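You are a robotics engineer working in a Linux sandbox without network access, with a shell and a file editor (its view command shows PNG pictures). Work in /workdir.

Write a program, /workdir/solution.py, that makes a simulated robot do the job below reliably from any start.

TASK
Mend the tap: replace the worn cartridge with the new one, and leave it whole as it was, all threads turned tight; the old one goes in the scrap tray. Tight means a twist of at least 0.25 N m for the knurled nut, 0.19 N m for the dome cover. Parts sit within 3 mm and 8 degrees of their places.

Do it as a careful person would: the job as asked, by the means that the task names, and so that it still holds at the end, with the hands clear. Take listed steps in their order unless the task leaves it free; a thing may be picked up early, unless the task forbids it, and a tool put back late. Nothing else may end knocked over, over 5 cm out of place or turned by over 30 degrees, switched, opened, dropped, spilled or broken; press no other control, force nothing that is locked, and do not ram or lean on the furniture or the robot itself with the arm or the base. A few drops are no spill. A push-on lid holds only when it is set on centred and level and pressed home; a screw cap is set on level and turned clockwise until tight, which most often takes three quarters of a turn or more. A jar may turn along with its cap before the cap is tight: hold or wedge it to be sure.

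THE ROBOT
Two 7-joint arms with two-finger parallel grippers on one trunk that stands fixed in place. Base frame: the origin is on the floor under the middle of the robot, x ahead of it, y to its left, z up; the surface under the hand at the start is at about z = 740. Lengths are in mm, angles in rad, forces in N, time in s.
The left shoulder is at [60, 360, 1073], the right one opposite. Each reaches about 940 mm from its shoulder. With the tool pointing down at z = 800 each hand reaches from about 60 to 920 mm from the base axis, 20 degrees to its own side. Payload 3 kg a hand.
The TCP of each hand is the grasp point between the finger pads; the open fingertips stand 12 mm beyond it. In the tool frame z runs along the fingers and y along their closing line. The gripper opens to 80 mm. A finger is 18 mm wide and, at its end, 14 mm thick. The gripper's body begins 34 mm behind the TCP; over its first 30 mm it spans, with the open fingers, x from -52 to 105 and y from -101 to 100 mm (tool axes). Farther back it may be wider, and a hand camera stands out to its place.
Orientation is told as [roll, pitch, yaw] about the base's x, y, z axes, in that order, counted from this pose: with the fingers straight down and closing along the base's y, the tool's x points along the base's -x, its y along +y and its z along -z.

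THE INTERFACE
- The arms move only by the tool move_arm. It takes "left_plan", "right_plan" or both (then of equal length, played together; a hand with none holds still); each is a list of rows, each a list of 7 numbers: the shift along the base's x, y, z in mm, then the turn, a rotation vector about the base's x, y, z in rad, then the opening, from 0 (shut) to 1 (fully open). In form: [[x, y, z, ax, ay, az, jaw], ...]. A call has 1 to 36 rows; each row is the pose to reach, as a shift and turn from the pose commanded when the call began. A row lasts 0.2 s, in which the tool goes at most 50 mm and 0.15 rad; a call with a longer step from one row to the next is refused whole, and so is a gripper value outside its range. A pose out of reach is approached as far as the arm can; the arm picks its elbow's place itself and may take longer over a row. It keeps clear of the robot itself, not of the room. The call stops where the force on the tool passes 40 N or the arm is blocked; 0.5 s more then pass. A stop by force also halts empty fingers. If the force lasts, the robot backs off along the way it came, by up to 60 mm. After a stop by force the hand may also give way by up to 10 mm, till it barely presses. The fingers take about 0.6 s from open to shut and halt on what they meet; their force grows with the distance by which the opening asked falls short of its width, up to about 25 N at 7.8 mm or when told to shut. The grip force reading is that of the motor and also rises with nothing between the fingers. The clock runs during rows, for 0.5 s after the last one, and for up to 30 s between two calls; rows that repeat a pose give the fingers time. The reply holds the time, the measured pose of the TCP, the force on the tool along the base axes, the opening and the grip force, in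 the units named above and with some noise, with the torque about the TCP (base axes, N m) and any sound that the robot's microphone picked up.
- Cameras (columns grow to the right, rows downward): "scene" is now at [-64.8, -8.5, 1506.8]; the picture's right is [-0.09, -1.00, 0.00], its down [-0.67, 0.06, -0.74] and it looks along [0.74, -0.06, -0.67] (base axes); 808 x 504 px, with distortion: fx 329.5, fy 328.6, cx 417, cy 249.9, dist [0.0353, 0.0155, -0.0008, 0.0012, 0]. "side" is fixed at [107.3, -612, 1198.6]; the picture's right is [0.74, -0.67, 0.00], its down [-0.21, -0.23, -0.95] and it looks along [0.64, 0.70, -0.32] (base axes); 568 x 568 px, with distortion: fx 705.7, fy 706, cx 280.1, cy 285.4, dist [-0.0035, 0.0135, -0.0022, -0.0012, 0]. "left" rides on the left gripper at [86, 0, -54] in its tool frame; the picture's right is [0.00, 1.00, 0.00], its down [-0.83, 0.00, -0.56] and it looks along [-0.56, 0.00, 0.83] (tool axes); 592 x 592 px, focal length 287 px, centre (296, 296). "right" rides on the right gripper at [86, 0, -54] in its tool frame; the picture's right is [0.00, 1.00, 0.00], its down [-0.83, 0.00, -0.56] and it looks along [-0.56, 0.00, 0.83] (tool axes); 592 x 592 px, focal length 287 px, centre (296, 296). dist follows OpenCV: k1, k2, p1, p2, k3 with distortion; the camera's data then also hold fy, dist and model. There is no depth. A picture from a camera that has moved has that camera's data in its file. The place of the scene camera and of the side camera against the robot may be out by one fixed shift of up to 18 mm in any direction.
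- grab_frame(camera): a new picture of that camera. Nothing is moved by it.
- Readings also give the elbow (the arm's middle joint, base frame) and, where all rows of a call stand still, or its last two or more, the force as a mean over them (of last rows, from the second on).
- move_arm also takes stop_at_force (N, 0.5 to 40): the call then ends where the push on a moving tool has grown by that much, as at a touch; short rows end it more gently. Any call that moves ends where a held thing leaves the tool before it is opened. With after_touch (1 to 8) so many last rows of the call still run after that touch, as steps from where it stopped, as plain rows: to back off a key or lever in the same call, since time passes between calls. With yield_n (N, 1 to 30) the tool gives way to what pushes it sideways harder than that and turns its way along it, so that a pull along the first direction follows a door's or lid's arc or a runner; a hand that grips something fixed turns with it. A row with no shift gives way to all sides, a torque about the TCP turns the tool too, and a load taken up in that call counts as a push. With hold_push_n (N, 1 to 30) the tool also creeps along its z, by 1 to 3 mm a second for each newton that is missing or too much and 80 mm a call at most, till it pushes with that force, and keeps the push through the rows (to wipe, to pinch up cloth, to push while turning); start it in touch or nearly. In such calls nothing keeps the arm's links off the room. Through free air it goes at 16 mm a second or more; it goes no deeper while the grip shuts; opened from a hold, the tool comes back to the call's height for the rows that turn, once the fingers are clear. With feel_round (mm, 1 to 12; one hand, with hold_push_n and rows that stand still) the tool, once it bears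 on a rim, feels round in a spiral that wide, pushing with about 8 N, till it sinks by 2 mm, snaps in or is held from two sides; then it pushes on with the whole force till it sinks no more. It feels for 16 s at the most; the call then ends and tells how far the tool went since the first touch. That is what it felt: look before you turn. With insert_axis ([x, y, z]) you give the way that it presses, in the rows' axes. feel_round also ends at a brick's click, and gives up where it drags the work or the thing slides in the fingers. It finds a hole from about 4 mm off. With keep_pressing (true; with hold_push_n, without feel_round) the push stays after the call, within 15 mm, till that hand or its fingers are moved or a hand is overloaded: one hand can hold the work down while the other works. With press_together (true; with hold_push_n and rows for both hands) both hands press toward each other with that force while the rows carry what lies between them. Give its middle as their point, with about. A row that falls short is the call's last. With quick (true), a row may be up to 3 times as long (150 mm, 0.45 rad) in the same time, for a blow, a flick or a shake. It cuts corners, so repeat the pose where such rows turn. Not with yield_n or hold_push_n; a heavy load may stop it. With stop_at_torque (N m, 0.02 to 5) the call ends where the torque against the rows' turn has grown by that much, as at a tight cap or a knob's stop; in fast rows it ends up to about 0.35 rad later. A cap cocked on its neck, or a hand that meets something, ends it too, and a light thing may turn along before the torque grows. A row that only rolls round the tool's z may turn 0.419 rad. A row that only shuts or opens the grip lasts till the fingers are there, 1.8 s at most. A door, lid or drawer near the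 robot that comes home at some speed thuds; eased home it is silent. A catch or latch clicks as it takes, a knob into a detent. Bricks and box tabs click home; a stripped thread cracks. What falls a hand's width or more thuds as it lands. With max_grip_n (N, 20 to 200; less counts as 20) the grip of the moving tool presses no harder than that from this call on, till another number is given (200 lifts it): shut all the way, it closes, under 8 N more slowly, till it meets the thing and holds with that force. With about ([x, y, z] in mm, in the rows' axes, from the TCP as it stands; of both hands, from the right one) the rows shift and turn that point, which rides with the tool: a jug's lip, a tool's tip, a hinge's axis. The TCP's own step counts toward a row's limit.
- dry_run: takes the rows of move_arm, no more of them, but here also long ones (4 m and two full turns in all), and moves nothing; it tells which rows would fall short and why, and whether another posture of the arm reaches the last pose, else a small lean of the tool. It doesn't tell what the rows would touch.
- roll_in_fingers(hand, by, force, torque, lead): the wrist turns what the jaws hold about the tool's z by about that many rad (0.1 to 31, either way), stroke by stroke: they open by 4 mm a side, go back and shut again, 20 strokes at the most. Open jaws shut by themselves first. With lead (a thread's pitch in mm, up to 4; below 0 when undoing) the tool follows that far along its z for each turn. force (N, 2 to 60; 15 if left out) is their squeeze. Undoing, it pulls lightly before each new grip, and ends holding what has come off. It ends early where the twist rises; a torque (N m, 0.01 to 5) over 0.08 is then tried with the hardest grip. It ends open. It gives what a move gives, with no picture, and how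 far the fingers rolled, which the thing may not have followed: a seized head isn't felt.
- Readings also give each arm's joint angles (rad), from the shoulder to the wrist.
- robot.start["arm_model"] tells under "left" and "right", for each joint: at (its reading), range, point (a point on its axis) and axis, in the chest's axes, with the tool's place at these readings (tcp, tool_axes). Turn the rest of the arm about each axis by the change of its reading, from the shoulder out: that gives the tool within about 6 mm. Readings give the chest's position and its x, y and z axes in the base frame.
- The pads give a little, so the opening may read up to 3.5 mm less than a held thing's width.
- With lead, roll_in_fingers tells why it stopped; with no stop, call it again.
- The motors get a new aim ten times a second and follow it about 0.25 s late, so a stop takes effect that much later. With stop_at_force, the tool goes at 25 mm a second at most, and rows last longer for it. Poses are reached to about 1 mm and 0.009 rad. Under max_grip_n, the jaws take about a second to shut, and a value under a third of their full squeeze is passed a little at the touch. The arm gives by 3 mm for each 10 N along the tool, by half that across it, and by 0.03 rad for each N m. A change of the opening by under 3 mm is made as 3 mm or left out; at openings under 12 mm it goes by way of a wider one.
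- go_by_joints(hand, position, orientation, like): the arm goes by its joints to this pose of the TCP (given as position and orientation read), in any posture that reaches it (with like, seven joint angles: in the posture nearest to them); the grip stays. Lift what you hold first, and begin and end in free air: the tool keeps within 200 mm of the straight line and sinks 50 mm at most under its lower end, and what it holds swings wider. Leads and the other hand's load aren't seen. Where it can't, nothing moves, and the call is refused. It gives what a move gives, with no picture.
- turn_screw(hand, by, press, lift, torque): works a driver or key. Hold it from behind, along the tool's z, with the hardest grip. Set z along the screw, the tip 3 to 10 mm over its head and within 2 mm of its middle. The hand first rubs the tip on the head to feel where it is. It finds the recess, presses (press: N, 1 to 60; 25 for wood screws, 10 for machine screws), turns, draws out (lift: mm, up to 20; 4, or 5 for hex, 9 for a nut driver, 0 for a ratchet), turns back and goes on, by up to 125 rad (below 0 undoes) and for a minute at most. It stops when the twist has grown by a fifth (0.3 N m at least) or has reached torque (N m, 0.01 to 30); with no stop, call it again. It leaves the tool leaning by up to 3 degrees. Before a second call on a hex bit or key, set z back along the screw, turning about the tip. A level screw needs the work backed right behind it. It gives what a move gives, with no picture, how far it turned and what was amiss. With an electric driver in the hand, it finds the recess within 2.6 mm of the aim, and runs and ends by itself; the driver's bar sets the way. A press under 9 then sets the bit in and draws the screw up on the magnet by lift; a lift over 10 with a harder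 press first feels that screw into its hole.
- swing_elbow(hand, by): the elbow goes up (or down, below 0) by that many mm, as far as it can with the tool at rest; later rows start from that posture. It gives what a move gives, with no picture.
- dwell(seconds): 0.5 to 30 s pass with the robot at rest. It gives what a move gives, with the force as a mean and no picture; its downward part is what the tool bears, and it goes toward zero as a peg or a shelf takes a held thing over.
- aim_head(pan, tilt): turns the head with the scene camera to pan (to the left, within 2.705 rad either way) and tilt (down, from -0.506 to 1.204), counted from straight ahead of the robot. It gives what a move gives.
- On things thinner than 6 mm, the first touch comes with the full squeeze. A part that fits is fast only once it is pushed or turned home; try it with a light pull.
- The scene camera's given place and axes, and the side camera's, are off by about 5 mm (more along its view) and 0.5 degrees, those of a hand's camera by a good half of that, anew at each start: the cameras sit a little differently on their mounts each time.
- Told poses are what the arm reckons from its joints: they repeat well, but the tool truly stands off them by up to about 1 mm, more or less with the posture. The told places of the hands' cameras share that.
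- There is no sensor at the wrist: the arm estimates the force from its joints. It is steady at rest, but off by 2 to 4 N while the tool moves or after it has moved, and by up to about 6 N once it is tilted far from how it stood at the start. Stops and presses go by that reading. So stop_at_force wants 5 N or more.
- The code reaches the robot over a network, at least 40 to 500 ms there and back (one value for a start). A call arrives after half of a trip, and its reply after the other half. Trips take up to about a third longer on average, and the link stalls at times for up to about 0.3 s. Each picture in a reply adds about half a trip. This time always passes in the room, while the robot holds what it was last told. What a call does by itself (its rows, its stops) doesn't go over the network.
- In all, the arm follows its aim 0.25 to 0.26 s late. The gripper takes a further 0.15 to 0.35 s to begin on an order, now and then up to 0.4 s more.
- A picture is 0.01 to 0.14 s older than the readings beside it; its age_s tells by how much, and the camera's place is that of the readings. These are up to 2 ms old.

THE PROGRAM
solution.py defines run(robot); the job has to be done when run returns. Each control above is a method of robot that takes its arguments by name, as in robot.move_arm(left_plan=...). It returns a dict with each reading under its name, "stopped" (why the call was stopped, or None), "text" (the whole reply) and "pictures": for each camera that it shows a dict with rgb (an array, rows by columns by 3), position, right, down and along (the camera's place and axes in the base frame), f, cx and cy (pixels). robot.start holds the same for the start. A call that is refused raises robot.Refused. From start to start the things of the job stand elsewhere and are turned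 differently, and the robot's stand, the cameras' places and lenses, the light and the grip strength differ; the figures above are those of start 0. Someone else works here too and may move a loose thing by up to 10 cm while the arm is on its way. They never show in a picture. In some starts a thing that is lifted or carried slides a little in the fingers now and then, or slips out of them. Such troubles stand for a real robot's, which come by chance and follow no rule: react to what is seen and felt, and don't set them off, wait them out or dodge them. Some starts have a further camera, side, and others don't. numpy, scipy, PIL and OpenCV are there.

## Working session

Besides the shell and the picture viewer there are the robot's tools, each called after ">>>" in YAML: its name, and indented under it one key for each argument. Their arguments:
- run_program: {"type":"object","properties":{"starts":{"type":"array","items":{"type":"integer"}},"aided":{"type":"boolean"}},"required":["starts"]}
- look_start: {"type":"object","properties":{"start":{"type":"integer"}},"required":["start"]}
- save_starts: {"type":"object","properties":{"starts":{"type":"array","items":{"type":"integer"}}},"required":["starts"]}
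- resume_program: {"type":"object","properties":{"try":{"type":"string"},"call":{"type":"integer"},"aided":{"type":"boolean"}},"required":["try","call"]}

Start 0 reads:
time_s: 0.0
left_position: [544.8, 248.9, 1161.4]
left_orientation: [0.0, 0.0, 0.0]
left_force: [-0.1, 0.1, 0.0]
left_moment: [-0.01, -0.01, 0.0]
left_opening: 79.9
left_grasp_force: 0.1
left_joint angles: [0.11, -0.202, 0.106, 2.061, 0.023, 1.283, 0.208]
left_elbow: [76.0, 348.9, 1399.1]
right_position: [648.9, -214.9, 1112.0]
right_orientation: [0.0, 0.0, 0.0]
right_force: [0.0, -0.1, 0.0]
right_moment: [-0.02, 0.02, -0.02]
right_opening: 79.9
right_grasp_force: 0.2
right_joint angles: [0.164, 0.154, 0.082, 1.768, -0.014, 1.222, 0.251]
right_elbow: [186.0, -331.9, 1373.1]
chest position: [-0.1, 0.1, 1073.0]
chest axes: [[1.0, -0.0002, 0.0], [0.0002, 1.0, 0.0], [0.0, 0.0, 1.0]]
head pan, tilt: [-0.086, 0.735]
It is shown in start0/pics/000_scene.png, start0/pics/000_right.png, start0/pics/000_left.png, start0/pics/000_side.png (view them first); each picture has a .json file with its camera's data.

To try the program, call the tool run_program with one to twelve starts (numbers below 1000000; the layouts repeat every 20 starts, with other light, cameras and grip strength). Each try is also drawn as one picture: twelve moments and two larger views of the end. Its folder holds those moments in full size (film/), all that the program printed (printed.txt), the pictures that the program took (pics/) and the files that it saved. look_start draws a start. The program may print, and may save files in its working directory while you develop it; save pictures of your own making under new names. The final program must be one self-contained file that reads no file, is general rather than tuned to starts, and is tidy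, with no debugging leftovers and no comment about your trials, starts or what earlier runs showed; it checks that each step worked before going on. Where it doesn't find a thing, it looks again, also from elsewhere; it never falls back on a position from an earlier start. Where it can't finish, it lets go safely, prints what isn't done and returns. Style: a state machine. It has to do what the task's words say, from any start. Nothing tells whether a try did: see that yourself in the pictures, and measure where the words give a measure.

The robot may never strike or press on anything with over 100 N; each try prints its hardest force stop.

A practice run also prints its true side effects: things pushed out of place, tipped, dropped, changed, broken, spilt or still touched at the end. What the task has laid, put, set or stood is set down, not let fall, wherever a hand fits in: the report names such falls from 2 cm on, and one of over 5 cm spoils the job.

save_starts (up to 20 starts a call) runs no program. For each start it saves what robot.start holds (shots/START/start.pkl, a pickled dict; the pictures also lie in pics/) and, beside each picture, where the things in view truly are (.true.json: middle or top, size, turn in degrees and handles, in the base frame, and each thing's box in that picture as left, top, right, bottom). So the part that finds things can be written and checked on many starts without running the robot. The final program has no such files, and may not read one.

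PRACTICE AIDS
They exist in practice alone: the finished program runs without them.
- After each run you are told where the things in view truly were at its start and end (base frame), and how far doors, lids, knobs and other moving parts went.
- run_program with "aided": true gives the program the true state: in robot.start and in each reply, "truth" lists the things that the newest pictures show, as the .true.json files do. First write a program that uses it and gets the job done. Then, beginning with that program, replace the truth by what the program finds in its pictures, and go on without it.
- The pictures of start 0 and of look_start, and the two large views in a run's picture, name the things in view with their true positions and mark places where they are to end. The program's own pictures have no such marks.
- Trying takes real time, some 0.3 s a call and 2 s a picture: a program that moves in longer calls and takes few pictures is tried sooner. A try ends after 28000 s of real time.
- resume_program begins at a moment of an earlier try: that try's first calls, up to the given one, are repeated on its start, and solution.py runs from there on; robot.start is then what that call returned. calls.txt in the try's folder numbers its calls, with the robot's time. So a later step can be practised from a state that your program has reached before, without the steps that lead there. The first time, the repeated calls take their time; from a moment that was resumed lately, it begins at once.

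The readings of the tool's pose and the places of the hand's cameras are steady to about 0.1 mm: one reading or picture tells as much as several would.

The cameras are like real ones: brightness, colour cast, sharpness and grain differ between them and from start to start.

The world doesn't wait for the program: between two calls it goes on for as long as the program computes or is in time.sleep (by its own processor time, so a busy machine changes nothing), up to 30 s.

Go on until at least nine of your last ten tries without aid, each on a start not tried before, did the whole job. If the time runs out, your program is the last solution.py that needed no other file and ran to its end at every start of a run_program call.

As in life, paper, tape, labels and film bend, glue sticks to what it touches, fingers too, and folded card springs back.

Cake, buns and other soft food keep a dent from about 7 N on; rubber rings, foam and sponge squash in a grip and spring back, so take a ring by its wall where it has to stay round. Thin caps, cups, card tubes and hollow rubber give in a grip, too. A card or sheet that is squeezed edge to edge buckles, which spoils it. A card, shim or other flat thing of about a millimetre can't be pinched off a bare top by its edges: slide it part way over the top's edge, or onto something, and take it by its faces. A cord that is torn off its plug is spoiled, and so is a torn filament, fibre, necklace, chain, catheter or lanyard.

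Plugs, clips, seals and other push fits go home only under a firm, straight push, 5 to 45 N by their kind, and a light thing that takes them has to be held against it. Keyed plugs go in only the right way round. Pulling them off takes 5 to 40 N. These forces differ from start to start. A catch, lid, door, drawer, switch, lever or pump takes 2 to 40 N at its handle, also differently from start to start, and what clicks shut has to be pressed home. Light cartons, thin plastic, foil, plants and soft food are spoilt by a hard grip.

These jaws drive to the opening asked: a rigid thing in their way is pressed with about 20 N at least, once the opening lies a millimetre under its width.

```bash
cd /workdir; ls -laR . | head -50; nproc; free -g; python3 -c "import cv2, numpy, scipy; print(cv2.__version__, numpy.__version__, scipy.__version__)"; python3 --version
```

```text
.:
total 16
drwxr-xr-x  4 agent agent 4096 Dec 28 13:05 .
drwxr-xr-x 22 root  root  4096 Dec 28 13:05 ..
drwxr-xr-x  2 agent agent 4096 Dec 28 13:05 pics
drwxr-xr-x  3 agent agent 4096 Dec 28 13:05 start0

./pics:
total 8
drwxr-xr-x 2 agent agent 4096 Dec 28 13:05 .
drwxr-xr-x 4 agent agent 4096 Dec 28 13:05 ..

./start0:
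total 12
drwxr-xr-x 3 agent agent 4096 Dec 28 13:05 .
drwxr-xr-x 4 agent agent 4096 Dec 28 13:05 ..
drwxr-xr-x 2 agent agent 4096 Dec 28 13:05 pics

./start0/pics:
total 1996
drwxr-xr-x 2 agent agent   4096 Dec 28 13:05 .
drwxr-xr-x 3 agent agent   4096 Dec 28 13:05 ..
-rw-r--r-- 1 agent agent    194 Jan  1  1970 000_left.json
-rw-r--r-- 1 agent agent 494189 Jan  1  1970 000_left.png
-rw-r--r-- 1 agent agent    193 Jan  1  1970 000_right.json
-rw-r--r-- 1 agent agent 443464 Jan  1  1970 000_right.png
-rw-r--r-- 1 agent agent    274 Jan  1  1970 000_scene.json
-rw-r--r-- 1 agent agent 565800 Jan  1  1970 000_scene.png
-rw-r--r-- 1 agent agent    274 Jan  1  1970 000_side.json
-rw-r--r-- 1 agent agent 506736 Jan  1  1970 000_side.png
2
               total        used        free      shared  buff/cache   available
Mem:               3           0           3           0           0           3
Swap:              0           0           0
4.12.0 2.3.5 1.16.1
Python 3.13.15
```

View /workdir/start0/pics/000_scene.png

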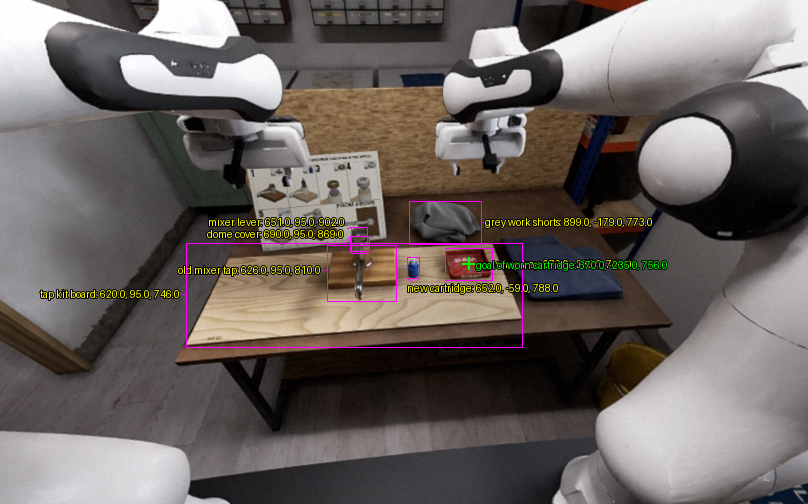

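View /workdir/start0/pics/000_right.png

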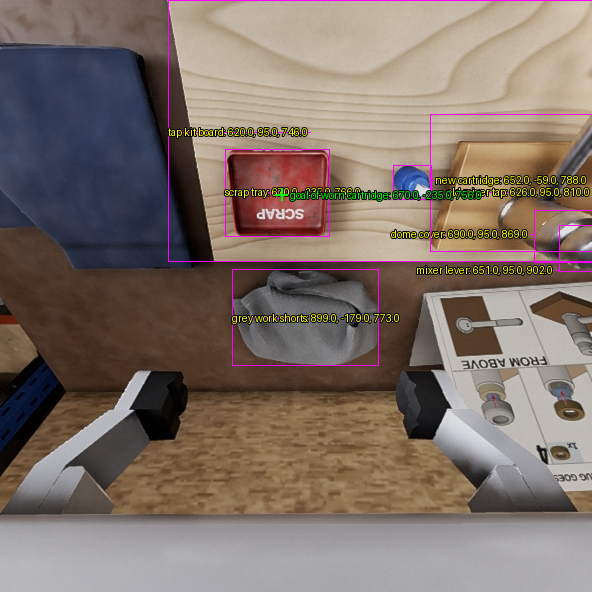

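View /workdir/start0/pics/000_left.png

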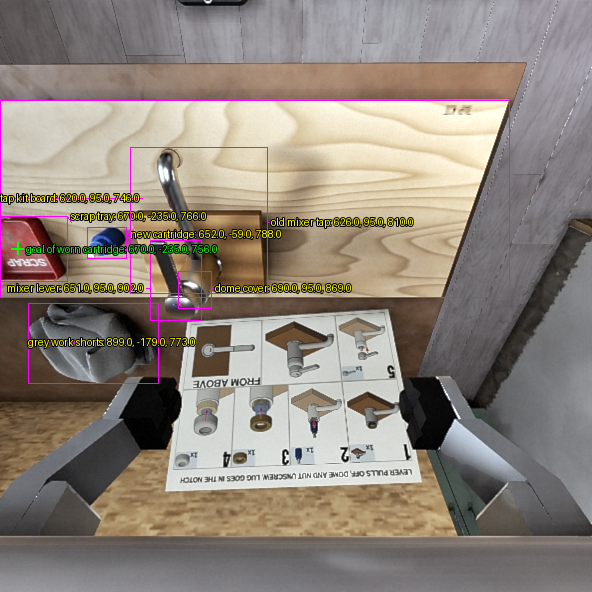

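View /workdir/start0/pics/000_side.png

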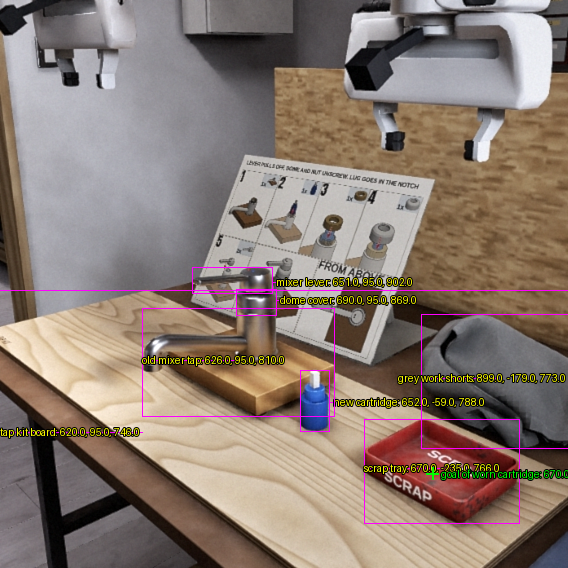

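>>> save_starts:
  starts: [0,1,2,3,4,5,6,7,8,9,10,11,12,13,14,15,16,17,18,19]

```text
shots/0: start.pkl, pics/000_scene.true.json, pics/000_right.true.json, pics/000_left.true.json, pics/000_side.true.json
shots/1: start.pkl, pics/000_scene.true.json, pics/000_right.true.json, pics/000_left.true.json, pics/000_side.true.json
shots/2: start.pkl, pics/000_scene.true.json, pics/000_right.true.json, pics/000_left.true.json, pics/000_side.true.json
shots/3: start.pkl, pics/000_scene.true.json, pics/000_right.true.json, pics/000_left.true.json, pics/000_side.true.json
shots/4: start.pkl, pics/000_scene.true.json, pics/000_right.true.json, pics/000_left.true.json, pics/000_side.true.json
shots/5: start.pkl, pics/000_scene.true.json, pics/000_right.true.json, pics/000_left.true.json, pics/000_side.true.json
shots/6: start.pkl, pics/000_scene.true.json, pics/000_right.true.json, pics/000_left.true.json, pics/000_side.true.json
shots/7: start.pkl, pics/000_scene.true.json, pics/000_right.true.json, pics/000_left.true.json, pics/000_side.true.json
shots/8: start.pkl, pics/000_scene.true.json, pics/000_right.true.json, pics/000_left.true.json, pics/000_side.true.json
shots/9: start.pkl, pics/000_scene.true.json, pics/000_right.true.json, pics/000_left.true.json, pics/000_side.true.json
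shots/10: start.pkl, pics/000_scene.true.json, pics/000_right.true.json, pics/000_left.true.json, pics/000_side.true.json
shots/11: start.pkl, pics/000_scene.true.json, pics/000_right.true.json, pics/000_left.true.json, pics/000_side.true.json
shots/12: start.pkl, pics/000_scene.true.json, pics/000_right.true.json, pics/000_left.true.json, pics/000_side.true.json
shots/13: start.pkl, pics/000_scene.true.json, pics/000_right.true.json, pics/000_left.true.json, pics/000_side.true.json
shots/14: start.pkl, pics/000_scene.true.json, pics/000_right.true.json, pics/000_left.true.json, pics/000_side.true.json
shots/15: start.pkl, pics/000_scene.true.json, pics/000_right.true.json, pics/000_left.true.json, pics/000_side.true.json
shots/16: start.pkl, pics/000_scene.true.json, pics/000_right.true.json, pics/000_left.true.json, pics/000_side.true.json
shots/17: start.pkl, pics/000_scene.true.json, pics/000_right.true.json, pics/000_left.true.json, pics/000_side.true.json
shots/18: start.pkl, pics/000_scene.true.json, pics/000_right.true.json, pics/000_left.true.json, pics/000_side.true.json
shots/19: start.pkl, pics/000_scene.true.json, pics/000_right.true.json, pics/000_left.true.json, pics/000_side.true.json
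```

```bash
cd /workdir; for f in start0/pics/*.json; do echo $f; cat $f; echo; done
```

```text
start0/pics/000_left.json
{"position": [458.3, 247.8, 1216.0], "right": [-0.0018, 1.0, -0.0002], "down": [0.8273, 0.0017, 0.5618], "along": [0.5618, 0.0008, -0.8273], "f": 287.1, "cx": 296.0, "cy": 296.0, "age_s": 0.024}
start0/pics/000_right.json
{"position": [561.7, -215.6, 1165.4], "right": [-0.0009, 1.0, -0.0002], "down": [0.8271, 0.0009, 0.562], "along": [0.562, 0.0003, -0.8271], "f": 287.1, "cx": 296.0, "cy": 296.0, "age_s": 0.036}
start0/pics/000_scene.json
{"position": [-64.8, -8.5, 1506.8], "right": [-0.0859, -0.9963, 0.0], "down": [-0.6675, 0.0575, -0.7424], "along": [0.7397, -0.0638, -0.6699], "f": 329.5, "cx": 417.0, "cy": 249.9, "fy": 328.6, "dist": [0.0353, 0.0155, -0.0008, 0.0012, 0], "model": "radial", "age_s": 0.028}
start0/pics/000_side.json
{"position": [107.3, -612.0, 1198.6], "right": [0.7393, -0.6733, 0.0], "down": [-0.213, -0.2338, -0.9487], "along": [0.6388, 0.7014, -0.3163], "f": 705.7, "cx": 280.1, "cy": 285.4, "fy": 706.0, "dist": [-0.0035, 0.0135, -0.0022, -0.0012, 0], "model": "radial", "age_s": 0.1}
```

```bash
cd /workdir; ls shots/0 shots/0/pics; cat shots/0/pics/000_left.true.json; echo; cat shots/0/pics/000_scene.true.json; echo; python3 -c "
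import pickle
d=pickle.load(open('shots/0/start.pkl','rb'))
for k,v in d.items():
    if k=='pictures':
        for c,p in v.items(): print(c,{a:(b if a!='rgb' else b.shape) for a,b in p.items()})
    else: print(k,':',v)
"
```

```text
shots/0:
pics
start.pkl

shots/0/pics:
000_left.json
000_left.png
000_left.true.json
000_right.json
000_right.png
000_right.true.json
000_scene.json
000_scene.png
000_scene.true.json
000_side.json
000_side.png
000_side.true.json
{"time_s": 0.0, "things": [{"name": "new cartridge", "centre": [652.0, -59.0, 788.0], "size": [35.0, 38.0, 72.0], "yaw": 171.0, "tilt": 0, "foot_top_z": [752.0, 824.0], "box": [87, 227, 126, 258]}, {"name": "dome cover", "centre": [690.0, 95.0, 869.0], "size": [55.0, 55.0, 25.0], "yaw": -90.0, "tilt": 0, "foot_top_z": [856.0, 881.0], "box": [178, 271, 211, 308]}, {"name": "mixer lever", "centre": [651.0, 95.0, 902.0], "size": [44.0, 123.0, 34.0], "yaw": -90.0, "tilt": 0, "foot_top_z": [885.0, 919.0], "box": [150, 240, 201, 320]}, {"name": "scrap", "top": [670.0, -235.0, 756.0], "size": [124.0, 104.0], "yaw": -90.0}, {"name": "scrap tray", "centre": [670.0, -235.0, 766.0], "size": [130.0, 110.0, 28.0], "yaw": -90.0, "tilt": 0, "foot_top_z": [752.0, 780.0], "box": [0, 216, 67, 281]}, {"name": "grey work shorts", "centre": [899.0, -179.0, 773.0], "corners": [[980.0, -303.0, 743.0], [954.0, -74.0, 741.0], [806.0, -105.0, 774.0], [861.0, -328.0, 742.0]], "top_z": 855.0, "own_corners": [[853.0, -169.0, 741.0], [862.0, -298.0, 741.0], [966.0, -298.0, 746.0], [992.0, -149.0, 742.0]], "lies_open": 0.18, "neck": [919.0, -255.0, 741.0], "box": [28, 303, 158, 383]}, {"name": "old mixer tap", "centre": [626.0, 95.0, 810.0], "size": [200.0, 238.0, 116.0], "yaw": -90.0, "tilt": 0, "foot_top_z": [752.0, 868.0], "box": [130, 147,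 267, 293]}, {"name": "tap kit board", "centre": [620.0, 95.0, 746.0], "size": [880.0, 320.0, 12.0], "yaw": -90.0, "tilt": 0, "foot_top_z": [740.0, 752.0], "box": [0, 100, 509, 297]}]}
{"time_s": 0.0, "things": [{"name": "new cartridge", "centre": [652.0, -59.0, 788.0], "size": [35.0, 38.0, 72.0], "yaw": 171.0, "tilt": 0, "foot_top_z": [752.0, 824.0], "box": [407, 257, 419, 278]}, {"name": "dome cover", "centre": [690.0, 95.0, 869.0], "size": [55.0, 55.0, 25.0], "yaw": -90.0, "tilt": 0, "foot_top_z": [856.0, 881.0], "box": [350, 236, 369, 251]}, {"name": "mixer lever", "centre": [651.0, 95.0, 902.0], "size": [44.0, 123.0, 34.0], "yaw": -90.0, "tilt": 0, "foot_top_z": [885.0, 919.0], "box": [351, 227, 367, 253]}, {"name": "scrap", "top": [670.0, -235.0, 756.0], "size": [124.0, 104.0], "yaw": -90.0}, {"name": "scrap tray", "centre": [670.0, -235.0, 766.0], "size": [130.0, 110.0, 28.0], "yaw": -90.0, "tilt": 0, "foot_top_z": [752.0, 780.0], "box": [445, 248, 492, 280]}, {"name": "grey work shorts", "centre": [899.0, -179.0, 773.0], "corners": [[980.0, -303.0, 743.0], [954.0, -74.0, 741.0], [806.0, -105.0, 774.0], [861.0, -328.0, 742.0]], "top_z": 855.0, "own_corners": [[853.0, -169.0, 741.0], [862.0, -298.0, 741.0], [966.0, -298.0, 746.0], [992.0, -149.0, 742.0]], "lies_open": 0.18, "neck": [919.0, -255.0, 741.0], "box": [409, 201, 481, 244]}, {"name": "old mixer tap", "centre": [626.0, 95.0, 810.0], "size": [200.0, 238.0, 116.0], "yaw": -90.0, "tilt": 0, "foot_top_z": [752.0, 868.0], "box": [327, 245, 396, 301]}, {"name": "tap kit board", "centre": [620.0, 95.0, 746.0], "size": [880.0, 320.0, 12.0], "yaw": -90.0, "tilt": 0, "foot_top_z": [740.0, 752.0], "box": [186, 243, 522, 347]}]}
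stopped : None
text : time_s: 0.0
left_position: [544.8, 248.9, 1161.4]
left_orientation: [0.0, 0.0, 0.0]
left_force: [-0.1, 0.1, 0.0]
left_moment: [-0.01, -0.01, 0.0]
left_opening: 79.9
left_grasp_force: 0.1
left_joint angles: [0.11, -0.202, 0.106, 2.061, 0.023, 1.283, 0.208]
left_elbow: [76.0, 348.9, 1399.1]
right_position: [648.9, -214.9, 1112.0]
right_orientation: [0.0, 0.0, 0.0]
right_force: [0.0, -0.1, 0.0]
right_moment: [-0.02, 0.02, -0.02]
right_opening: 79.9
right_grasp_force: 0.2
right_joint angles: [0.164, 0.154, 0.082, 1.768, -0.014, 1.222, 0.251]
right_elbow: [186.0, -331.9, 1373.1]
chest position: [-0.1, 0.1, 1073.0]
chest axes: [[1.0, -0.0002, 0.0], [0.0002, 1.0, 0.0], [0.0, 0.0, 1.0]]
head pan, tilt: [-0.086, 0.735]
time_s : 0.0
left_position : [544.8, 248.9, 1161.4]
left_orientation : [0.0, 0.0, 0.0]
left_force : [-0.1, 0.1, 0.0]
left_moment : [-0.01, -0.01, 0.0]
left_opening : 79.9
left_grasp_force : 0.1
left_joint angles : [0.11, -0.202, 0.106, 2.061, 0.023, 1.283, 0.208]
left_elbow : [76.0, 348.9, 1399.1]
right_position : [648.9, -214.9, 1112.0]
right_orientation : [0.0, 0.0, 0.0]
right_force : [0.0, -0.1, 0.0]
right_moment : [-0.02, 0.02, -0.02]
right_opening : 79.9
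right_grasp_force : 0.2
right_joint angles : [0.164, 0.154, 0.082, 1.768, -0.014, 1.222, 0.251]
right_elbow : [186.0, -331.9, 1373.1]
chest position : [-0.1, 0.1, 1073.0]
chest axes : [[1.0, -0.0002, 0.0], [0.0002, 1.0, 0.0], [0.0, 0.0, 1.0]]
head pan, tilt : [-0.086, 0.735]
scene {'position': array([ -64.8,   -8.5, 1506.8]), 'right': array([-0.0859, -0.9963,  0.    ]), 'down': array([-0.6675,  0.0575, -0.7424]), 'along': array([ 0.7397, -0.0638, -0.6699]), 'f': 329.5, 'cx': 417.0, 'cy': 249.9, 'fy': 328.6, 'dist': array([ 0.0353,  0.0155, -0.0008,  0.0012,  0.    ]), 'model': 'radial', 'age_s': 0.028, 'rgb': (504, 808, 3)}
right {'position': array([ 561.7, -215.6, 1165.4]), 'right': array([-9.e-04,  1.e+00, -2.e-04]), 'down': array([0.8271, 0.0009, 0.562 ]), 'along': array([ 5.620e-01,  3.000e-04, -8.271e-01]), 'f': 287.1, 'cx': 296.0, 'cy': 296.0, 'age_s': 0.036, 'rgb': (592, 592, 3)}
left {'position': array([ 458.3,  247.8, 1216. ]), 'right': array([-1.8e-03,  1.0e+00, -2.0e-04]), 'down': array([0.8273, 0.0017, 0.5618]), 'along': array([ 5.618e-01,  8.000e-04, -8.273e-01]), 'f': 287.1, 'cx': 296.0, 'cy': 296.0, 'age_s': 0.024, 'rgb': (592, 592, 3)}
side {'position': array([ 107.3, -612. , 1198.6]), 'right': array([ 0.7393, -0.6733,  0.    ]), 'down': array([-0.213 , -0.2338, -0.9487]), 'along': array([ 0.6388,  0.7014, -0.3163]), 'f': 705.7, 'cx': 280.1, 'cy': 285.4, 'fy': 706.0, 'dist': array([-0.0035,  0.0135, -0.0022, -0.0012,  0.    ]), 'model': 'radial', 'age_s': 0.1, 'rgb': (568, 568, 3)}
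arm_model : {'left': {'at': [0.10926, -0.20211, 0.10681, 2.06106, 0.02217, 1.28229, 0.20769], 'range': [[-2.86234, 2.86234], [-1.72788, 1.72788], [-2.86234, 2.86234], [0.10472, 3.03687], [-2.86234, 2.86234], [-0.57596, 3.12414], [-3.64774, 2.07694]], 'point': [[60.0, 360.0, 0.0], [60.0, 360.0, 0.0], [-3.0, 366.9, 309.6], [75.9, 349.4, 326.0], [458.7, 266.9, 295.6], [458.7, 266.9, 295.6], [544.7, 248.8, 188.5]], 'axis': [[0.0, 0.0, -1.0], [0.1091, 0.994, 0.0], [0.1995, -0.0219, -0.9797], [0.2122, 0.977, 0.0214], [-0.9379, 0.1975, 0.2852], [0.2061, 0.9785, 0.0002], [0.0007, -0.0003, 1.0]], 'slides': [False, False, False, False, False, False, False], 'tcp': [544.7, 248.8, 88.5], 'tool_axes': [[-1.0, -0.0001, 0.0007], [-0.0001, 1.0, 0.0003], [-0.0007, 0.0003, -1.0]]}, 'right': {'at': [0.16476, 0.15307, 0.08238, 1.76732, -0.01344, 1.22173, 0.25133], 'range': [[-2.86234, 2.86234], [-1.72788, 1.72788], [-2.86234, 2.86234], [0.10472, 3.03687], [-2.86234, 2.86234], [-0.57596, 3.12414], [-3.64774, 2.07694]], 'point': [[60.0, -360.0, 0.0], [60.0, -360.0, 0.0], [107.5, -352.1, 312.3], [186.6, -332.1, 299.8], [563.7, -236.6, 245.9], [563.7, -236.6, 245.9], [649.0, -214.8, 138.9]], 'axis': [[0.0, 0.0, 1.0], [-0.164, 0.9865, 0.0], [0.1504, 0.025, 0.9883], [-0.2437, 0.9698, 0.0126], [0.9103, 0.2332, -0.342], [-0.2482, 0.9687, -0.0001], [0.0, -0.0001, -1.0]], 'slides': [False, False, False, False, False, False, False], 'tcp': [649.0, -214.8, 38.9], 'tool_axes': [[-1.0, 0.0005, 0.0], [0.0005, 1.0, -0.0001], [0.0, -0.0001, -1.0]]}}
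```

```bash
cd /workdir; cat > tab.py <<'E'
import json,glob,pickle
for s in range(20):
    th={}
    for f in glob.glob(f'shots/{s}/pics/*.true.json'):
        for t in json.load(open(f))['things']: th[t['name']]=t
    d=pickle.load(open(f'shots/{s}/start.pkl','rb'))
    print('---',s,list(d['pictures']),d['left_position'],d['right_position'],d['left_orientation'],d['right_orientation'],d['chest position'],d['head pan, tilt'])
    for n,t in sorted(th.items()):
        if n=='scrap': continue
        print('   ',n,t.get('centre'),t.get('size'),t.get('yaw'),t.get('foot_top_z'))
E
python3 tab.py
```

```text
--- 0 ['scene', 'right', 'left', 'side'] [544.8, 248.9, 1161.4] [648.9, -214.9, 1112.0] [0.0, 0.0, 0.0] [0.0, 0.0, 0.0] [-0.1, 0.1, 1073.0] [-0.086, 0.735]
    dome cover [690.0, 95.0, 869.0] [55.0, 55.0, 25.0] -90.0 [856.0, 881.0]
    grey work shorts [899.0, -179.0, 773.0] None None None
    mixer lever [651.0, 95.0, 902.0] [44.0, 123.0, 34.0] -90.0 [885.0, 919.0]
    new cartridge [652.0, -59.0, 788.0] [35.0, 38.0, 72.0] 171.0 [752.0, 824.0]
    old mixer tap [626.0, 95.0, 810.0] [200.0, 238.0, 116.0] -90.0 [752.0, 868.0]
    scrap tray [670.0, -235.0, 766.0] [130.0, 110.0, 28.0] -90.0 [752.0, 780.0]
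    tap kit board [620.0, 95.0, 746.0] [880.0, 320.0, 12.0] -90.0 [740.0, 752.0]
--- 1 ['scene', 'right', 'left', 'side'] [587.6, 257.3, 1153.6] [611.6, -265.6, 1099.7] [0.0, 0.0, 0.0] [0.0, -0.002, 0.0] [0.1, -0.2, 1073.1] [-0.195, 0.74]
    dome cover [690.0, 45.0, 869.0] [55.0, 55.0, 25.0] -90.0 [856.0, 881.0]
    grey work shorts [899.0, -229.0, 773.0] None None None
    mixer lever [651.0, 45.0, 902.0] [44.0, 123.0, 34.0] -90.0 [885.0, 919.0]
    new cartridge [721.0, -97.0, 788.0] [35.0, 38.0, 72.0] -50.0 [752.0, 824.0]
    old mixer tap [626.0, 45.0, 810.0] [200.0, 238.0, 116.0] -90.0 [752.0, 868.0]
    scrap tray [670.0, -285.0, 766.0] [130.0, 110.0, 28.0] -90.0 [752.0, 780.0]
--- 2 ['scene', 'right', 'left', 'side'] [434.4, 293.5, 1144.4] [631.6, -192.1, 1098.9] [0.0, 0.002, 0.0] [0.0, 0.0, 0.0] [0.1, 0.1, 1073.0] [-0.115, 0.819]
    dome cover [640.0, 145.0, 869.0] [55.0, 55.0, 25.0] -90.0 [856.0, 881.0]
    folded work shorts [602.0, -486.0, 764.0] [317.0, 278.0, 16.0] -89.0 [756.0, 772.0]
    grey work shorts [849.0, -129.0, 773.0] None None None
    mixer lever [601.0, 145.0, 902.0] [44.0, 123.0, 34.0] -90.0 [885.0, 919.0]
    new cartridge [510.0, -59.0, 788.0] [35.0, 38.0, 72.0] 30.0 [752.0, 824.0]
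    old mixer tap [576.0, 145.0, 810.0] [200.0, 238.0, 116.0] -90.0 [752.0, 868.0]
    scrap tray [620.0, -185.0, 766.0] [130.0, 110.0, 28.0] -90.0 [752.0, 780.0]
    tap kit board [570.0, 145.0, 746.0] [880.0, 320.0, 12.0] -90.0 [740.0, 752.0]
--- 3 ['scene', 'right', 'left', 'side'] [556.9, 219.9, 1132.2] [610.6, -257.4, 1114.5] [0.0, 0.0, 0.0] [0.0, 0.0, 0.0] [-0.0, -0.2, 1073.0] [-0.087, 0.817]
    dome cover [640.0, 95.0, 869.0] [55.0, 55.0, 25.0] -90.0 [856.0, 881.0]
    folded work shorts [602.0, -536.0, 764.0] [317.0, 278.0, 16.0] -89.0 [756.0, 772.0]
    grey work shorts [849.0, -179.0, 773.0] None None None
    mixer lever [601.0, 95.0, 902.0] [44.0, 123.0, 34.0] -90.0 [885.0, 919.0]
    new cartridge [652.0, -70.0, 788.0] [35.0, 38.0, 72.0] 70.0 [752.0, 824.0]
    old mixer tap [576.0, 95.0, 810.0] [200.0, 238.0, 116.0] -90.0 [752.0, 868.0]
    scrap tray [523.0, -198.0, 766.0] [130.0, 110.0, 28.0] 173.0 [752.0, 780.0]
    tap kit board [570.0, 95.0, 746.0] [880.0, 320.0, 12.0] -90.0 [740.0, 752.0]
    tap leaflet [848.0, 248.0, 873.0] [420.0, 193.0, 265.0] -89.0 [740.0, 1005.0]
--- 4 ['scene', 'right', 'left', 'side'] [483.6, 261.2, 1076.1] [501.2, -218.8, 1146.0] [-0.002, 0.0, 0.0] [0.0, 0.0, 0.0] [0.1, -0.1, 1072.9] [-0.052, 0.803]
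    dome cover [590.0, 95.0, 869.0] [55.0, 55.0, 25.0] -90.0 [856.0, 881.0]
    mixer lever [551.0, 95.0, 902.0] [44.0, 123.0, 34.0] -90.0 [885.0, 919.0]
    new cartridge [604.0, -46.0, 788.0] [35.0, 38.0, 72.0] 177.0 [752.0, 824.0]
    old mixer tap [526.0, 95.0, 810.0] [200.0, 238.0, 116.0] -90.0 [752.0, 868.0]
    scrap tray [570.0, -235.0, 766.0] [130.0, 110.0, 28.0] -90.0 [752.0, 780.0]
    tap kit board [520.0, 95.0, 746.0] [880.0, 320.0, 12.0] -90.0 [740.0, 752.0]
    tap leaflet [800.0, 214.0, 873.0] [420.0, 193.0, 265.0] -90.0 [740.0, 1005.0]
--- 5 ['scene', 'right', 'left', 'side'] [510.8, 253.9, 1062.5] [539.2, -207.8, 1145.3] [0.0, 0.0, 0.0] [0.0, 0.0, 0.0] [-0.1, -0.0, 1072.8] [-0.044, 0.775]
    dome cover [690.0, 95.0, 869.0] [55.0, 55.0, 25.0] -90.0 [856.0, 881.0]
    mixer lever [651.0, 95.0, 902.0] [44.0, 123.0, 34.0] -90.0 [885.0, 919.0]
    new cartridge [565.0, -155.0, 788.0] [35.0, 38.0, 72.0] 151.0 [752.0, 824.0]
    old mixer tap [626.0, 95.0, 810.0] [200.0, 238.0, 116.0] -90.0 [752.0, 868.0]
    scrap tray [670.0, -235.0, 766.0] [130.0, 110.0, 28.0] -90.0 [752.0, 780.0]
    tap kit board [620.0, 95.0, 746.0] [880.0, 320.0, 12.0] -90.0 [740.0, 752.0]
--- 6 ['scene', 'right', 'left', 'side'] [461.8, 374.4, 1125.2] [409.2, -32.7, 1102.0] [0.0, -0.002, -0.002] [0.0, 0.0, 0.0] [0.2, 0.0, 1073.0] [0.103, 0.845]
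    dome cover [590.0, 245.0, 869.0] [55.0, 55.0, 25.0] -90.0 [856.0, 881.0]
    mixer lever [551.0, 245.0, 902.0] [44.0, 123.0, 34.0] -90.0 [885.0, 919.0]
    new cartridge [434.0, 36.0, 788.0] [35.0, 38.0, 72.0] -102.0 [752.0, 824.0]
    old mixer tap [526.0, 245.0, 810.0] [200.0, 238.0, 116.0] -90.0 [752.0, 868.0]
    scrap tray [570.0, 43.0, 766.0] [130.0, 110.0, 28.0] -46.0 [752.0, 780.0]
    tap kit board [520.0, 245.0, 746.0] [880.0, 320.0, 12.0] -90.0 [740.0, 752.0]
--- 7 ['scene', 'right', 'left', 'side'] [548.8, 400.4, 1087.0] [570.8, -114.4, 1158.3] [0.0, 0.0, 0.0] [0.0, 0.0, 0.0] [0.1, 0.0, 1073.0] [0.016, 0.803]
    dome cover [640.0, 195.0, 869.0] [55.0, 55.0, 25.0] -90.0 [856.0, 881.0]
    mixer lever [601.0, 195.0, 902.0] [44.0, 123.0, 34.0] -90.0 [885.0, 919.0]
    new cartridge [504.0, 5.0, 788.0] [35.0, 38.0, 72.0] 45.0 [752.0, 824.0]
    old mixer tap [576.0, 195.0, 810.0] [200.0, 238.0, 116.0] -90.0 [752.0, 868.0]
    scrap tray [620.0, -135.0, 766.0] [130.0, 110.0, 28.0] -90.0 [752.0, 780.0]
    tap kit board [570.0, 195.0, 746.0] [880.0, 320.0, 12.0] -90.0 [740.0, 752.0]
    tap leaflet [881.0, 287.0, 873.0] [420.0, 193.0, 265.0] -93.0 [740.0, 1005.0]
--- 8 ['scene', 'right', 'left', 'side'] [609.6, 326.6, 1160.0] [553.3, -140.2, 1105.7] [0.0, 0.0, 0.004] [0.0, 0.0, 0.0] [-0.0, -0.3, 1073.0] [-0.054, 0.798]
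    dome cover [590.0, 145.0, 869.0] [55.0, 55.0, 25.0] -90.0 [856.0, 881.0]
    grey work shorts [799.0, -129.0, 773.0] None None None
    mixer lever [551.0, 145.0, 902.0] [44.0, 123.0, 34.0] -90.0 [885.0, 919.0]
    new cartridge [572.0, -47.0, 788.0] [35.0, 38.0, 72.0] 48.0 [752.0, 824.0]
    old mixer tap [526.0, 145.0, 810.0] [200.0, 238.0, 116.0] -90.0 [752.0, 868.0]
    scrap tray [570.0, -185.0, 766.0] [130.0, 110.0, 28.0] -90.0 [752.0, 780.0]
    tap leaflet [844.0, 243.0, 873.0] [420.0, 193.0, 265.0] -90.0 [740.0, 1005.0]
--- 9 ['scene', 'right', 'left', 'side'] [469.4, 270.7, 1088.6] [621.9, -241.7, 1108.6] [0.0, 0.002, 0.0] [0.0, 0.0, 0.0] [0.1, 0.1, 1073.0] [-0.059, 0.733]
    dome cover [690.0, 95.0, 869.0] [55.0, 55.0, 25.0] -90.0 [856.0, 881.0]
    folded work shorts [652.0, -536.0, 764.0] [317.0, 278.0, 16.0] -89.0 [756.0, 772.0]
    grey work shorts [899.0, -179.0, 773.0] None None None
    mixer lever [651.0, 95.0, 902.0] [44.0, 123.0, 34.0] -90.0 [885.0, 919.0]
    new cartridge [688.0, -99.0, 788.0] [35.0, 38.0, 72.0] -125.0 [752.0, 824.0]
    old mixer tap [626.0, 95.0, 810.0] [200.0, 238.0, 116.0] -90.0 [752.0, 868.0]
    scrap tray [670.0, -235.0, 766.0] [130.0, 110.0, 28.0] -90.0 [752.0, 780.0]
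    tap kit board [620.0, 95.0, 746.0] [880.0, 320.0, 12.0] -90.0 [740.0, 752.0]
--- 10 ['scene', 'right', 'left', 'side'] [420.5, 373.2, 1106.0] [406.6, -56.8, 1084.5] [-0.002, 0.0, 0.002] [0.0, 0.0, 0.0] [-0.1, -0.0, 1073.1] [0.108, 0.785]
    dome cover [640.0, 245.0, 869.0] [55.0, 55.0, 25.0] -90.0 [856.0, 881.0]
    mixer lever [601.0, 245.0, 902.0] [44.0, 123.0, 34.0] -90.0 [885.0, 919.0]
    new cartridge [528.0, 85.0, 788.0] [35.0, 38.0, 72.0] -132.0 [752.0, 824.0]
    old mixer tap [576.0, 245.0, 810.0] [200.0, 238.0, 116.0] -90.0 [752.0, 868.0]
    scrap tray [620.0, -85.0, 766.0] [130.0, 110.0, 28.0] -90.0 [752.0, 780.0]
    tap kit board [570.0, 245.0, 746.0] [880.0, 320.0, 12.0] -90.0 [740.0, 752.0]
--- 11 ['scene', 'right', 'left', 'side'] [579.4, 350.6, 1147.8] [405.8, -65.0, 1113.0] [0.002, 0.002, 0.0] [0.002, 0.0, 0.0] [-0.0, -0.2, 1072.9] [-0.007, 0.846]
    dome cover [590.0, 195.0, 869.0] [55.0, 55.0, 25.0] -90.0 [856.0, 881.0]
    mixer lever [551.0, 195.0, 902.0] [44.0, 123.0, 34.0] -90.0 [885.0, 919.0]
    new cartridge [610.0, 30.0, 788.0] [35.0, 38.0, 72.0] -74.0 [752.0, 824.0]
    old mixer tap [526.0, 195.0, 810.0] [200.0, 238.0, 116.0] -90.0 [752.0, 868.0]
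    scrap tray [495.0, -70.0, 766.0] [130.0, 110.0, 28.0] 76.0 [752.0, 780.0]
    tap kit board [520.0, 195.0, 746.0] [880.0, 320.0, 12.0] -90.0 [740.0, 752.0]
    tap leaflet [852.0, 273.0, 873.0] [420.0, 193.0, 265.0] -88.0 [740.0, 1005.0]
--- 12 ['scene', 'right', 'left', 'side'] [459.0, 315.9, 1116.2] [575.5, -114.6, 1071.6] [0.0, 0.0, -0.002] [0.002, -0.002, 0.0] [-0.1, -0.3, 1073.0] [0.161, 0.799]
    dome cover [640.0, 195.0, 869.0] [55.0, 55.0, 25.0] -90.0 [856.0, 881.0]
    folded work shorts [602.0, -436.0, 764.0] [317.0, 278.0, 16.0] -89.0 [756.0, 772.0]
    grey work shorts [849.0, -79.0, 773.0] None None None
    mixer lever [601.0, 195.0, 902.0] [44.0, 123.0, 34.0] -90.0 [885.0, 919.0]
    new cartridge [483.0, 34.0, 788.0] [35.0, 38.0, 72.0] 92.0 [752.0, 824.0]
    old mixer tap [576.0, 195.0, 810.0] [200.0, 238.0, 116.0] -90.0 [752.0, 868.0]
    scrap tray [582.0, 0.0, 766.0] [130.0, 110.0, 28.0] 90.0 [752.0, 780.0]
    tap kit board [570.0, 195.0, 746.0] [880.0, 320.0, 12.0] -90.0 [740.0, 752.0]
--- 13 ['scene', 'right', 'left', 'side'] [586.6, 271.3, 1125.9] [643.9, -247.6, 1129.5] [0.0, -0.002, -0.002] [0.0, 0.0, -0.004] [-0.1, -0.1, 1072.9] [-0.082, 0.824]
    dome cover [640.0, 45.0, 869.0] [55.0, 55.0, 25.0] -90.0 [856.0, 881.0]
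    grey work shorts [849.0, -229.0, 773.0] None None None
    mixer lever [601.0, 45.0, 902.0] [44.0, 123.0, 34.0] -90.0 [885.0, 919.0]
    new cartridge [465.0, -184.0, 788.0] [35.0, 38.0, 72.0] -12.0 [752.0, 824.0]
    old mixer tap [576.0, 45.0, 810.0] [200.0, 238.0, 116.0] -90.0 [752.0, 868.0]
    scrap tray [579.0, -144.0, 766.0] [130.0, 110.0, 28.0] 83.0 [752.0, 780.0]
    tap kit board [570.0, 45.0, 746.0] [880.0, 320.0, 12.0] -90.0 [740.0, 752.0]
    tap leaflet [885.0, 154.0, 873.0] [420.0, 193.0, 265.0] -88.0 [740.0, 1005.0]
--- 14 ['scene', 'right', 'left', 'side'] [440.0, 307.1, 1092.6] [611.7, -119.7, 1099.2] [0.0, 0.0, 0.0] [0.0, 0.0, 0.0] [-0.0, -0.2, 1073.2] [0.182, 0.777]
    dome cover [690.0, 245.0, 869.0] [55.0, 55.0, 25.0] -90.0 [856.0, 881.0]
    folded work shorts [634.0, -400.0, 748.0] [317.0, 278.0, 16.0] -91.0 [737.0, 758.0]
    grey work shorts [899.0, -29.0, 773.0] None None None
    mixer lever [651.0, 245.0, 902.0] [44.0, 123.0, 34.0] -90.0 [885.0, 919.0]
    new cartridge [549.0, 69.0, 788.0] [35.0, 38.0, 72.0] -43.0 [752.0, 824.0]
    old mixer tap [626.0, 245.0, 810.0] [200.0, 238.0, 116.0] -90.0 [752.0, 868.0]
    scrap tray [670.0, -85.0, 766.0] [130.0, 110.0, 28.0] -90.0 [752.0, 780.0]
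    tap kit board [620.0, 245.0, 746.0] [880.0, 320.0, 12.0] -90.0 [740.0, 752.0]
    worn cartridge [689.0, 245.0, 866.0] [35.0, 38.0, 72.0] -90.0 [830.0, 902.0]
--- 15 ['scene', 'right', 'left', 'side'] [618.7, 166.8, 1138.7] [474.6, -268.4, 1122.8] [-0.002, -0.002, 0.0] [0.002, 0.0, 0.0] [0.1, 0.0, 1072.9] [-0.077, 0.815]
    dome cover [640.0, 45.0, 869.0] [55.0, 55.0, 25.0] -90.0 [856.0, 881.0]
    mixer lever [601.0, 45.0, 902.0] [44.0, 123.0, 34.0] -90.0 [885.0, 919.0]
    new cartridge [502.0, -138.0, 788.0] [35.0, 38.0, 72.0] 141.0 [752.0, 824.0]
    old mixer tap [576.0, 45.0, 810.0] [200.0, 238.0, 116.0] -90.0 [752.0, 868.0]
    scrap tray [620.0, -285.0, 766.0] [130.0, 110.0, 28.0] -90.0 [752.0, 780.0]
    tap kit board [570.0, 45.0, 746.0] [880.0, 320.0, 12.0] -90.0 [740.0, 752.0]
    tap leaflet [895.0, 132.0, 873.0] [420.0, 193.0, 265.0] -81.0 [740.0, 1005.0]
--- 16 ['scene', 'right', 'left', 'side'] [482.1, 270.3, 1167.0] [648.5, -156.8, 1085.3] [0.0, 0.0, -0.002] [0.0, 0.002, -0.004] [-0.1, -0.0, 1073.1] [-0.145, 0.897]
    dome cover [540.0, 95.0, 869.0] [55.0, 55.0, 25.0] -90.0 [856.0, 881.0]
    grey work shorts [749.0, -179.0, 773.0] None None None
    mixer lever [501.0, 95.0, 902.0] [44.0, 123.0, 34.0] -90.0 [885.0, 919.0]
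    new cartridge [419.0, -59.0, 788.0] [35.0, 38.0, 72.0] 125.0 [752.0, 824.0]
    old mixer tap [476.0, 95.0, 810.0] [200.0, 238.0, 116.0] -90.0 [752.0, 868.0]
    scrap tray [440.0, -185.0, 766.0] [130.0, 110.0, 28.0] -87.0 [752.0, 780.0]
    tap leaflet [799.0, 171.0, 873.0] [420.0, 193.0, 265.0] -75.0 [740.0, 1005.0]
--- 17 ['scene', 'right', 'left', 'side'] [456.5, 357.8, 1088.3] [617.7, -44.9, 1074.8] [0.0, 0.0, 0.0] [0.0, 0.0, 0.0] [-0.0, -0.1, 1072.9] [0.168, 0.782]
    dome cover [690.0, 245.0, 869.0] [55.0, 55.0, 25.0] -90.0 [856.0, 881.0]
    grey work shorts [899.0, -29.0, 773.0] None None None
    mixer lever [651.0, 245.0, 902.0] [44.0, 123.0, 34.0] -90.0 [885.0, 919.0]
    new cartridge [520.0, 21.0, 788.0] [35.0, 38.0, 72.0] -136.0 [752.0, 824.0]
    old mixer tap [626.0, 245.0, 810.0] [200.0, 238.0, 116.0] -90.0 [752.0, 868.0]
    scrap tray [658.0, 29.0, 766.0] [130.0, 110.0, 28.0] 79.0 [752.0, 780.0]
    tap kit board [620.0, 245.0, 746.0] [880.0, 320.0, 12.0] -90.0 [740.0, 752.0]
--- 18 ['scene', 'right', 'left', 'side'] [583.8, 346.4, 1070.3] [531.6, -177.0, 1150.1] [0.0, 0.0, 0.0] [0.0, 0.0, -0.002] [0.1, -0.1, 1072.9] [0.002, 0.74]
    dome cover [690.0, 195.0, 869.0] [55.0, 55.0, 25.0] -90.0 [856.0, 881.0]
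    mixer lever [651.0, 195.0, 902.0] [44.0, 123.0, 34.0] -90.0 [885.0, 919.0]
    new cartridge [688.0, -10.0, 788.0] [35.0, 38.0, 72.0] 157.0 [752.0, 824.0]
    old mixer tap [626.0, 195.0, 810.0] [200.0, 238.0, 116.0] -90.0 [752.0, 868.0]
    scrap tray [670.0, -135.0, 766.0] [130.0, 110.0, 28.0] -90.0 [752.0, 780.0]
    tap kit board [620.0, 195.0, 746.0] [880.0, 320.0, 12.0] -90.0 [740.0, 752.0]
    tap leaflet [897.0, 311.0, 873.0] [420.0, 193.0, 265.0] -90.0 [740.0, 1005.0]
    worn cartridge [689.0, 195.0, 866.0] [35.0, 38.0, 72.0] -90.0 [830.0, 902.0]
--- 19 ['scene', 'right', 'left', 'side'] [524.4, 259.7, 1132.9] [551.1, -160.2, 1144.7] [0.0, 0.0, 0.0] [0.002, -0.003, 0.0] [0.1, -0.2, 1072.9] [-0.072, 0.773]
    dome cover [690.0, 95.0, 869.0] [55.0, 55.0, 25.0] -90.0 [856.0, 881.0]
    mixer lever [651.0, 95.0, 902.0] [44.0, 123.0, 34.0] -90.0 [885.0, 919.0]
    new cartridge [552.0, -157.0, 788.0] [35.0, 38.0, 72.0] 135.0 [752.0, 824.0]
    old mixer tap [626.0, 95.0, 810.0] [200.0, 238.0, 116.0] -90.0 [752.0, 868.0]
    scrap tray [687.0, -138.0, 766.0] [130.0, 110.0, 28.0] -161.0 [752.0, 780.0]
    tap kit board [620.0, 95.0, 746.0] [880.0, 320.0, 12.0] -90.0 [740.0, 752.0]
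```

```bash
cd /workdir; mkdir -p v; python3 -c "
import cv2,numpy as np
ims=[cv2.imread(f'shots/{s}/pics/000_scene.png') for s in range(20)]
print([i.shape for i in ims])
for k in range(2):
    t=[cv2.resize(i,(640,400)) for i in ims[k*10:k*10+10]]+[np.zeros((400,640,3),np.uint8)]*2
    cv2.imwrite(f'v/scenes{k}.png',np.vstack([np.hstack(t[r*3:r*3+3]) for r in range(4)]))
"
```

```text
[(504, 808, 3), (504, 808, 3), (504, 808, 3), (504, 808, 3), (504, 808, 3), (504, 808, 3), (504, 808, 3), (504, 808, 3), (504, 808, 3), (504, 808, 3), (504, 808, 3), (504, 808, 3), (504, 808, 3), (504, 808, 3), (504, 808, 3), (504, 808, 3), (504, 808, 3), (504, 808, 3), (504, 808, 3), (504, 808, 3)]
```

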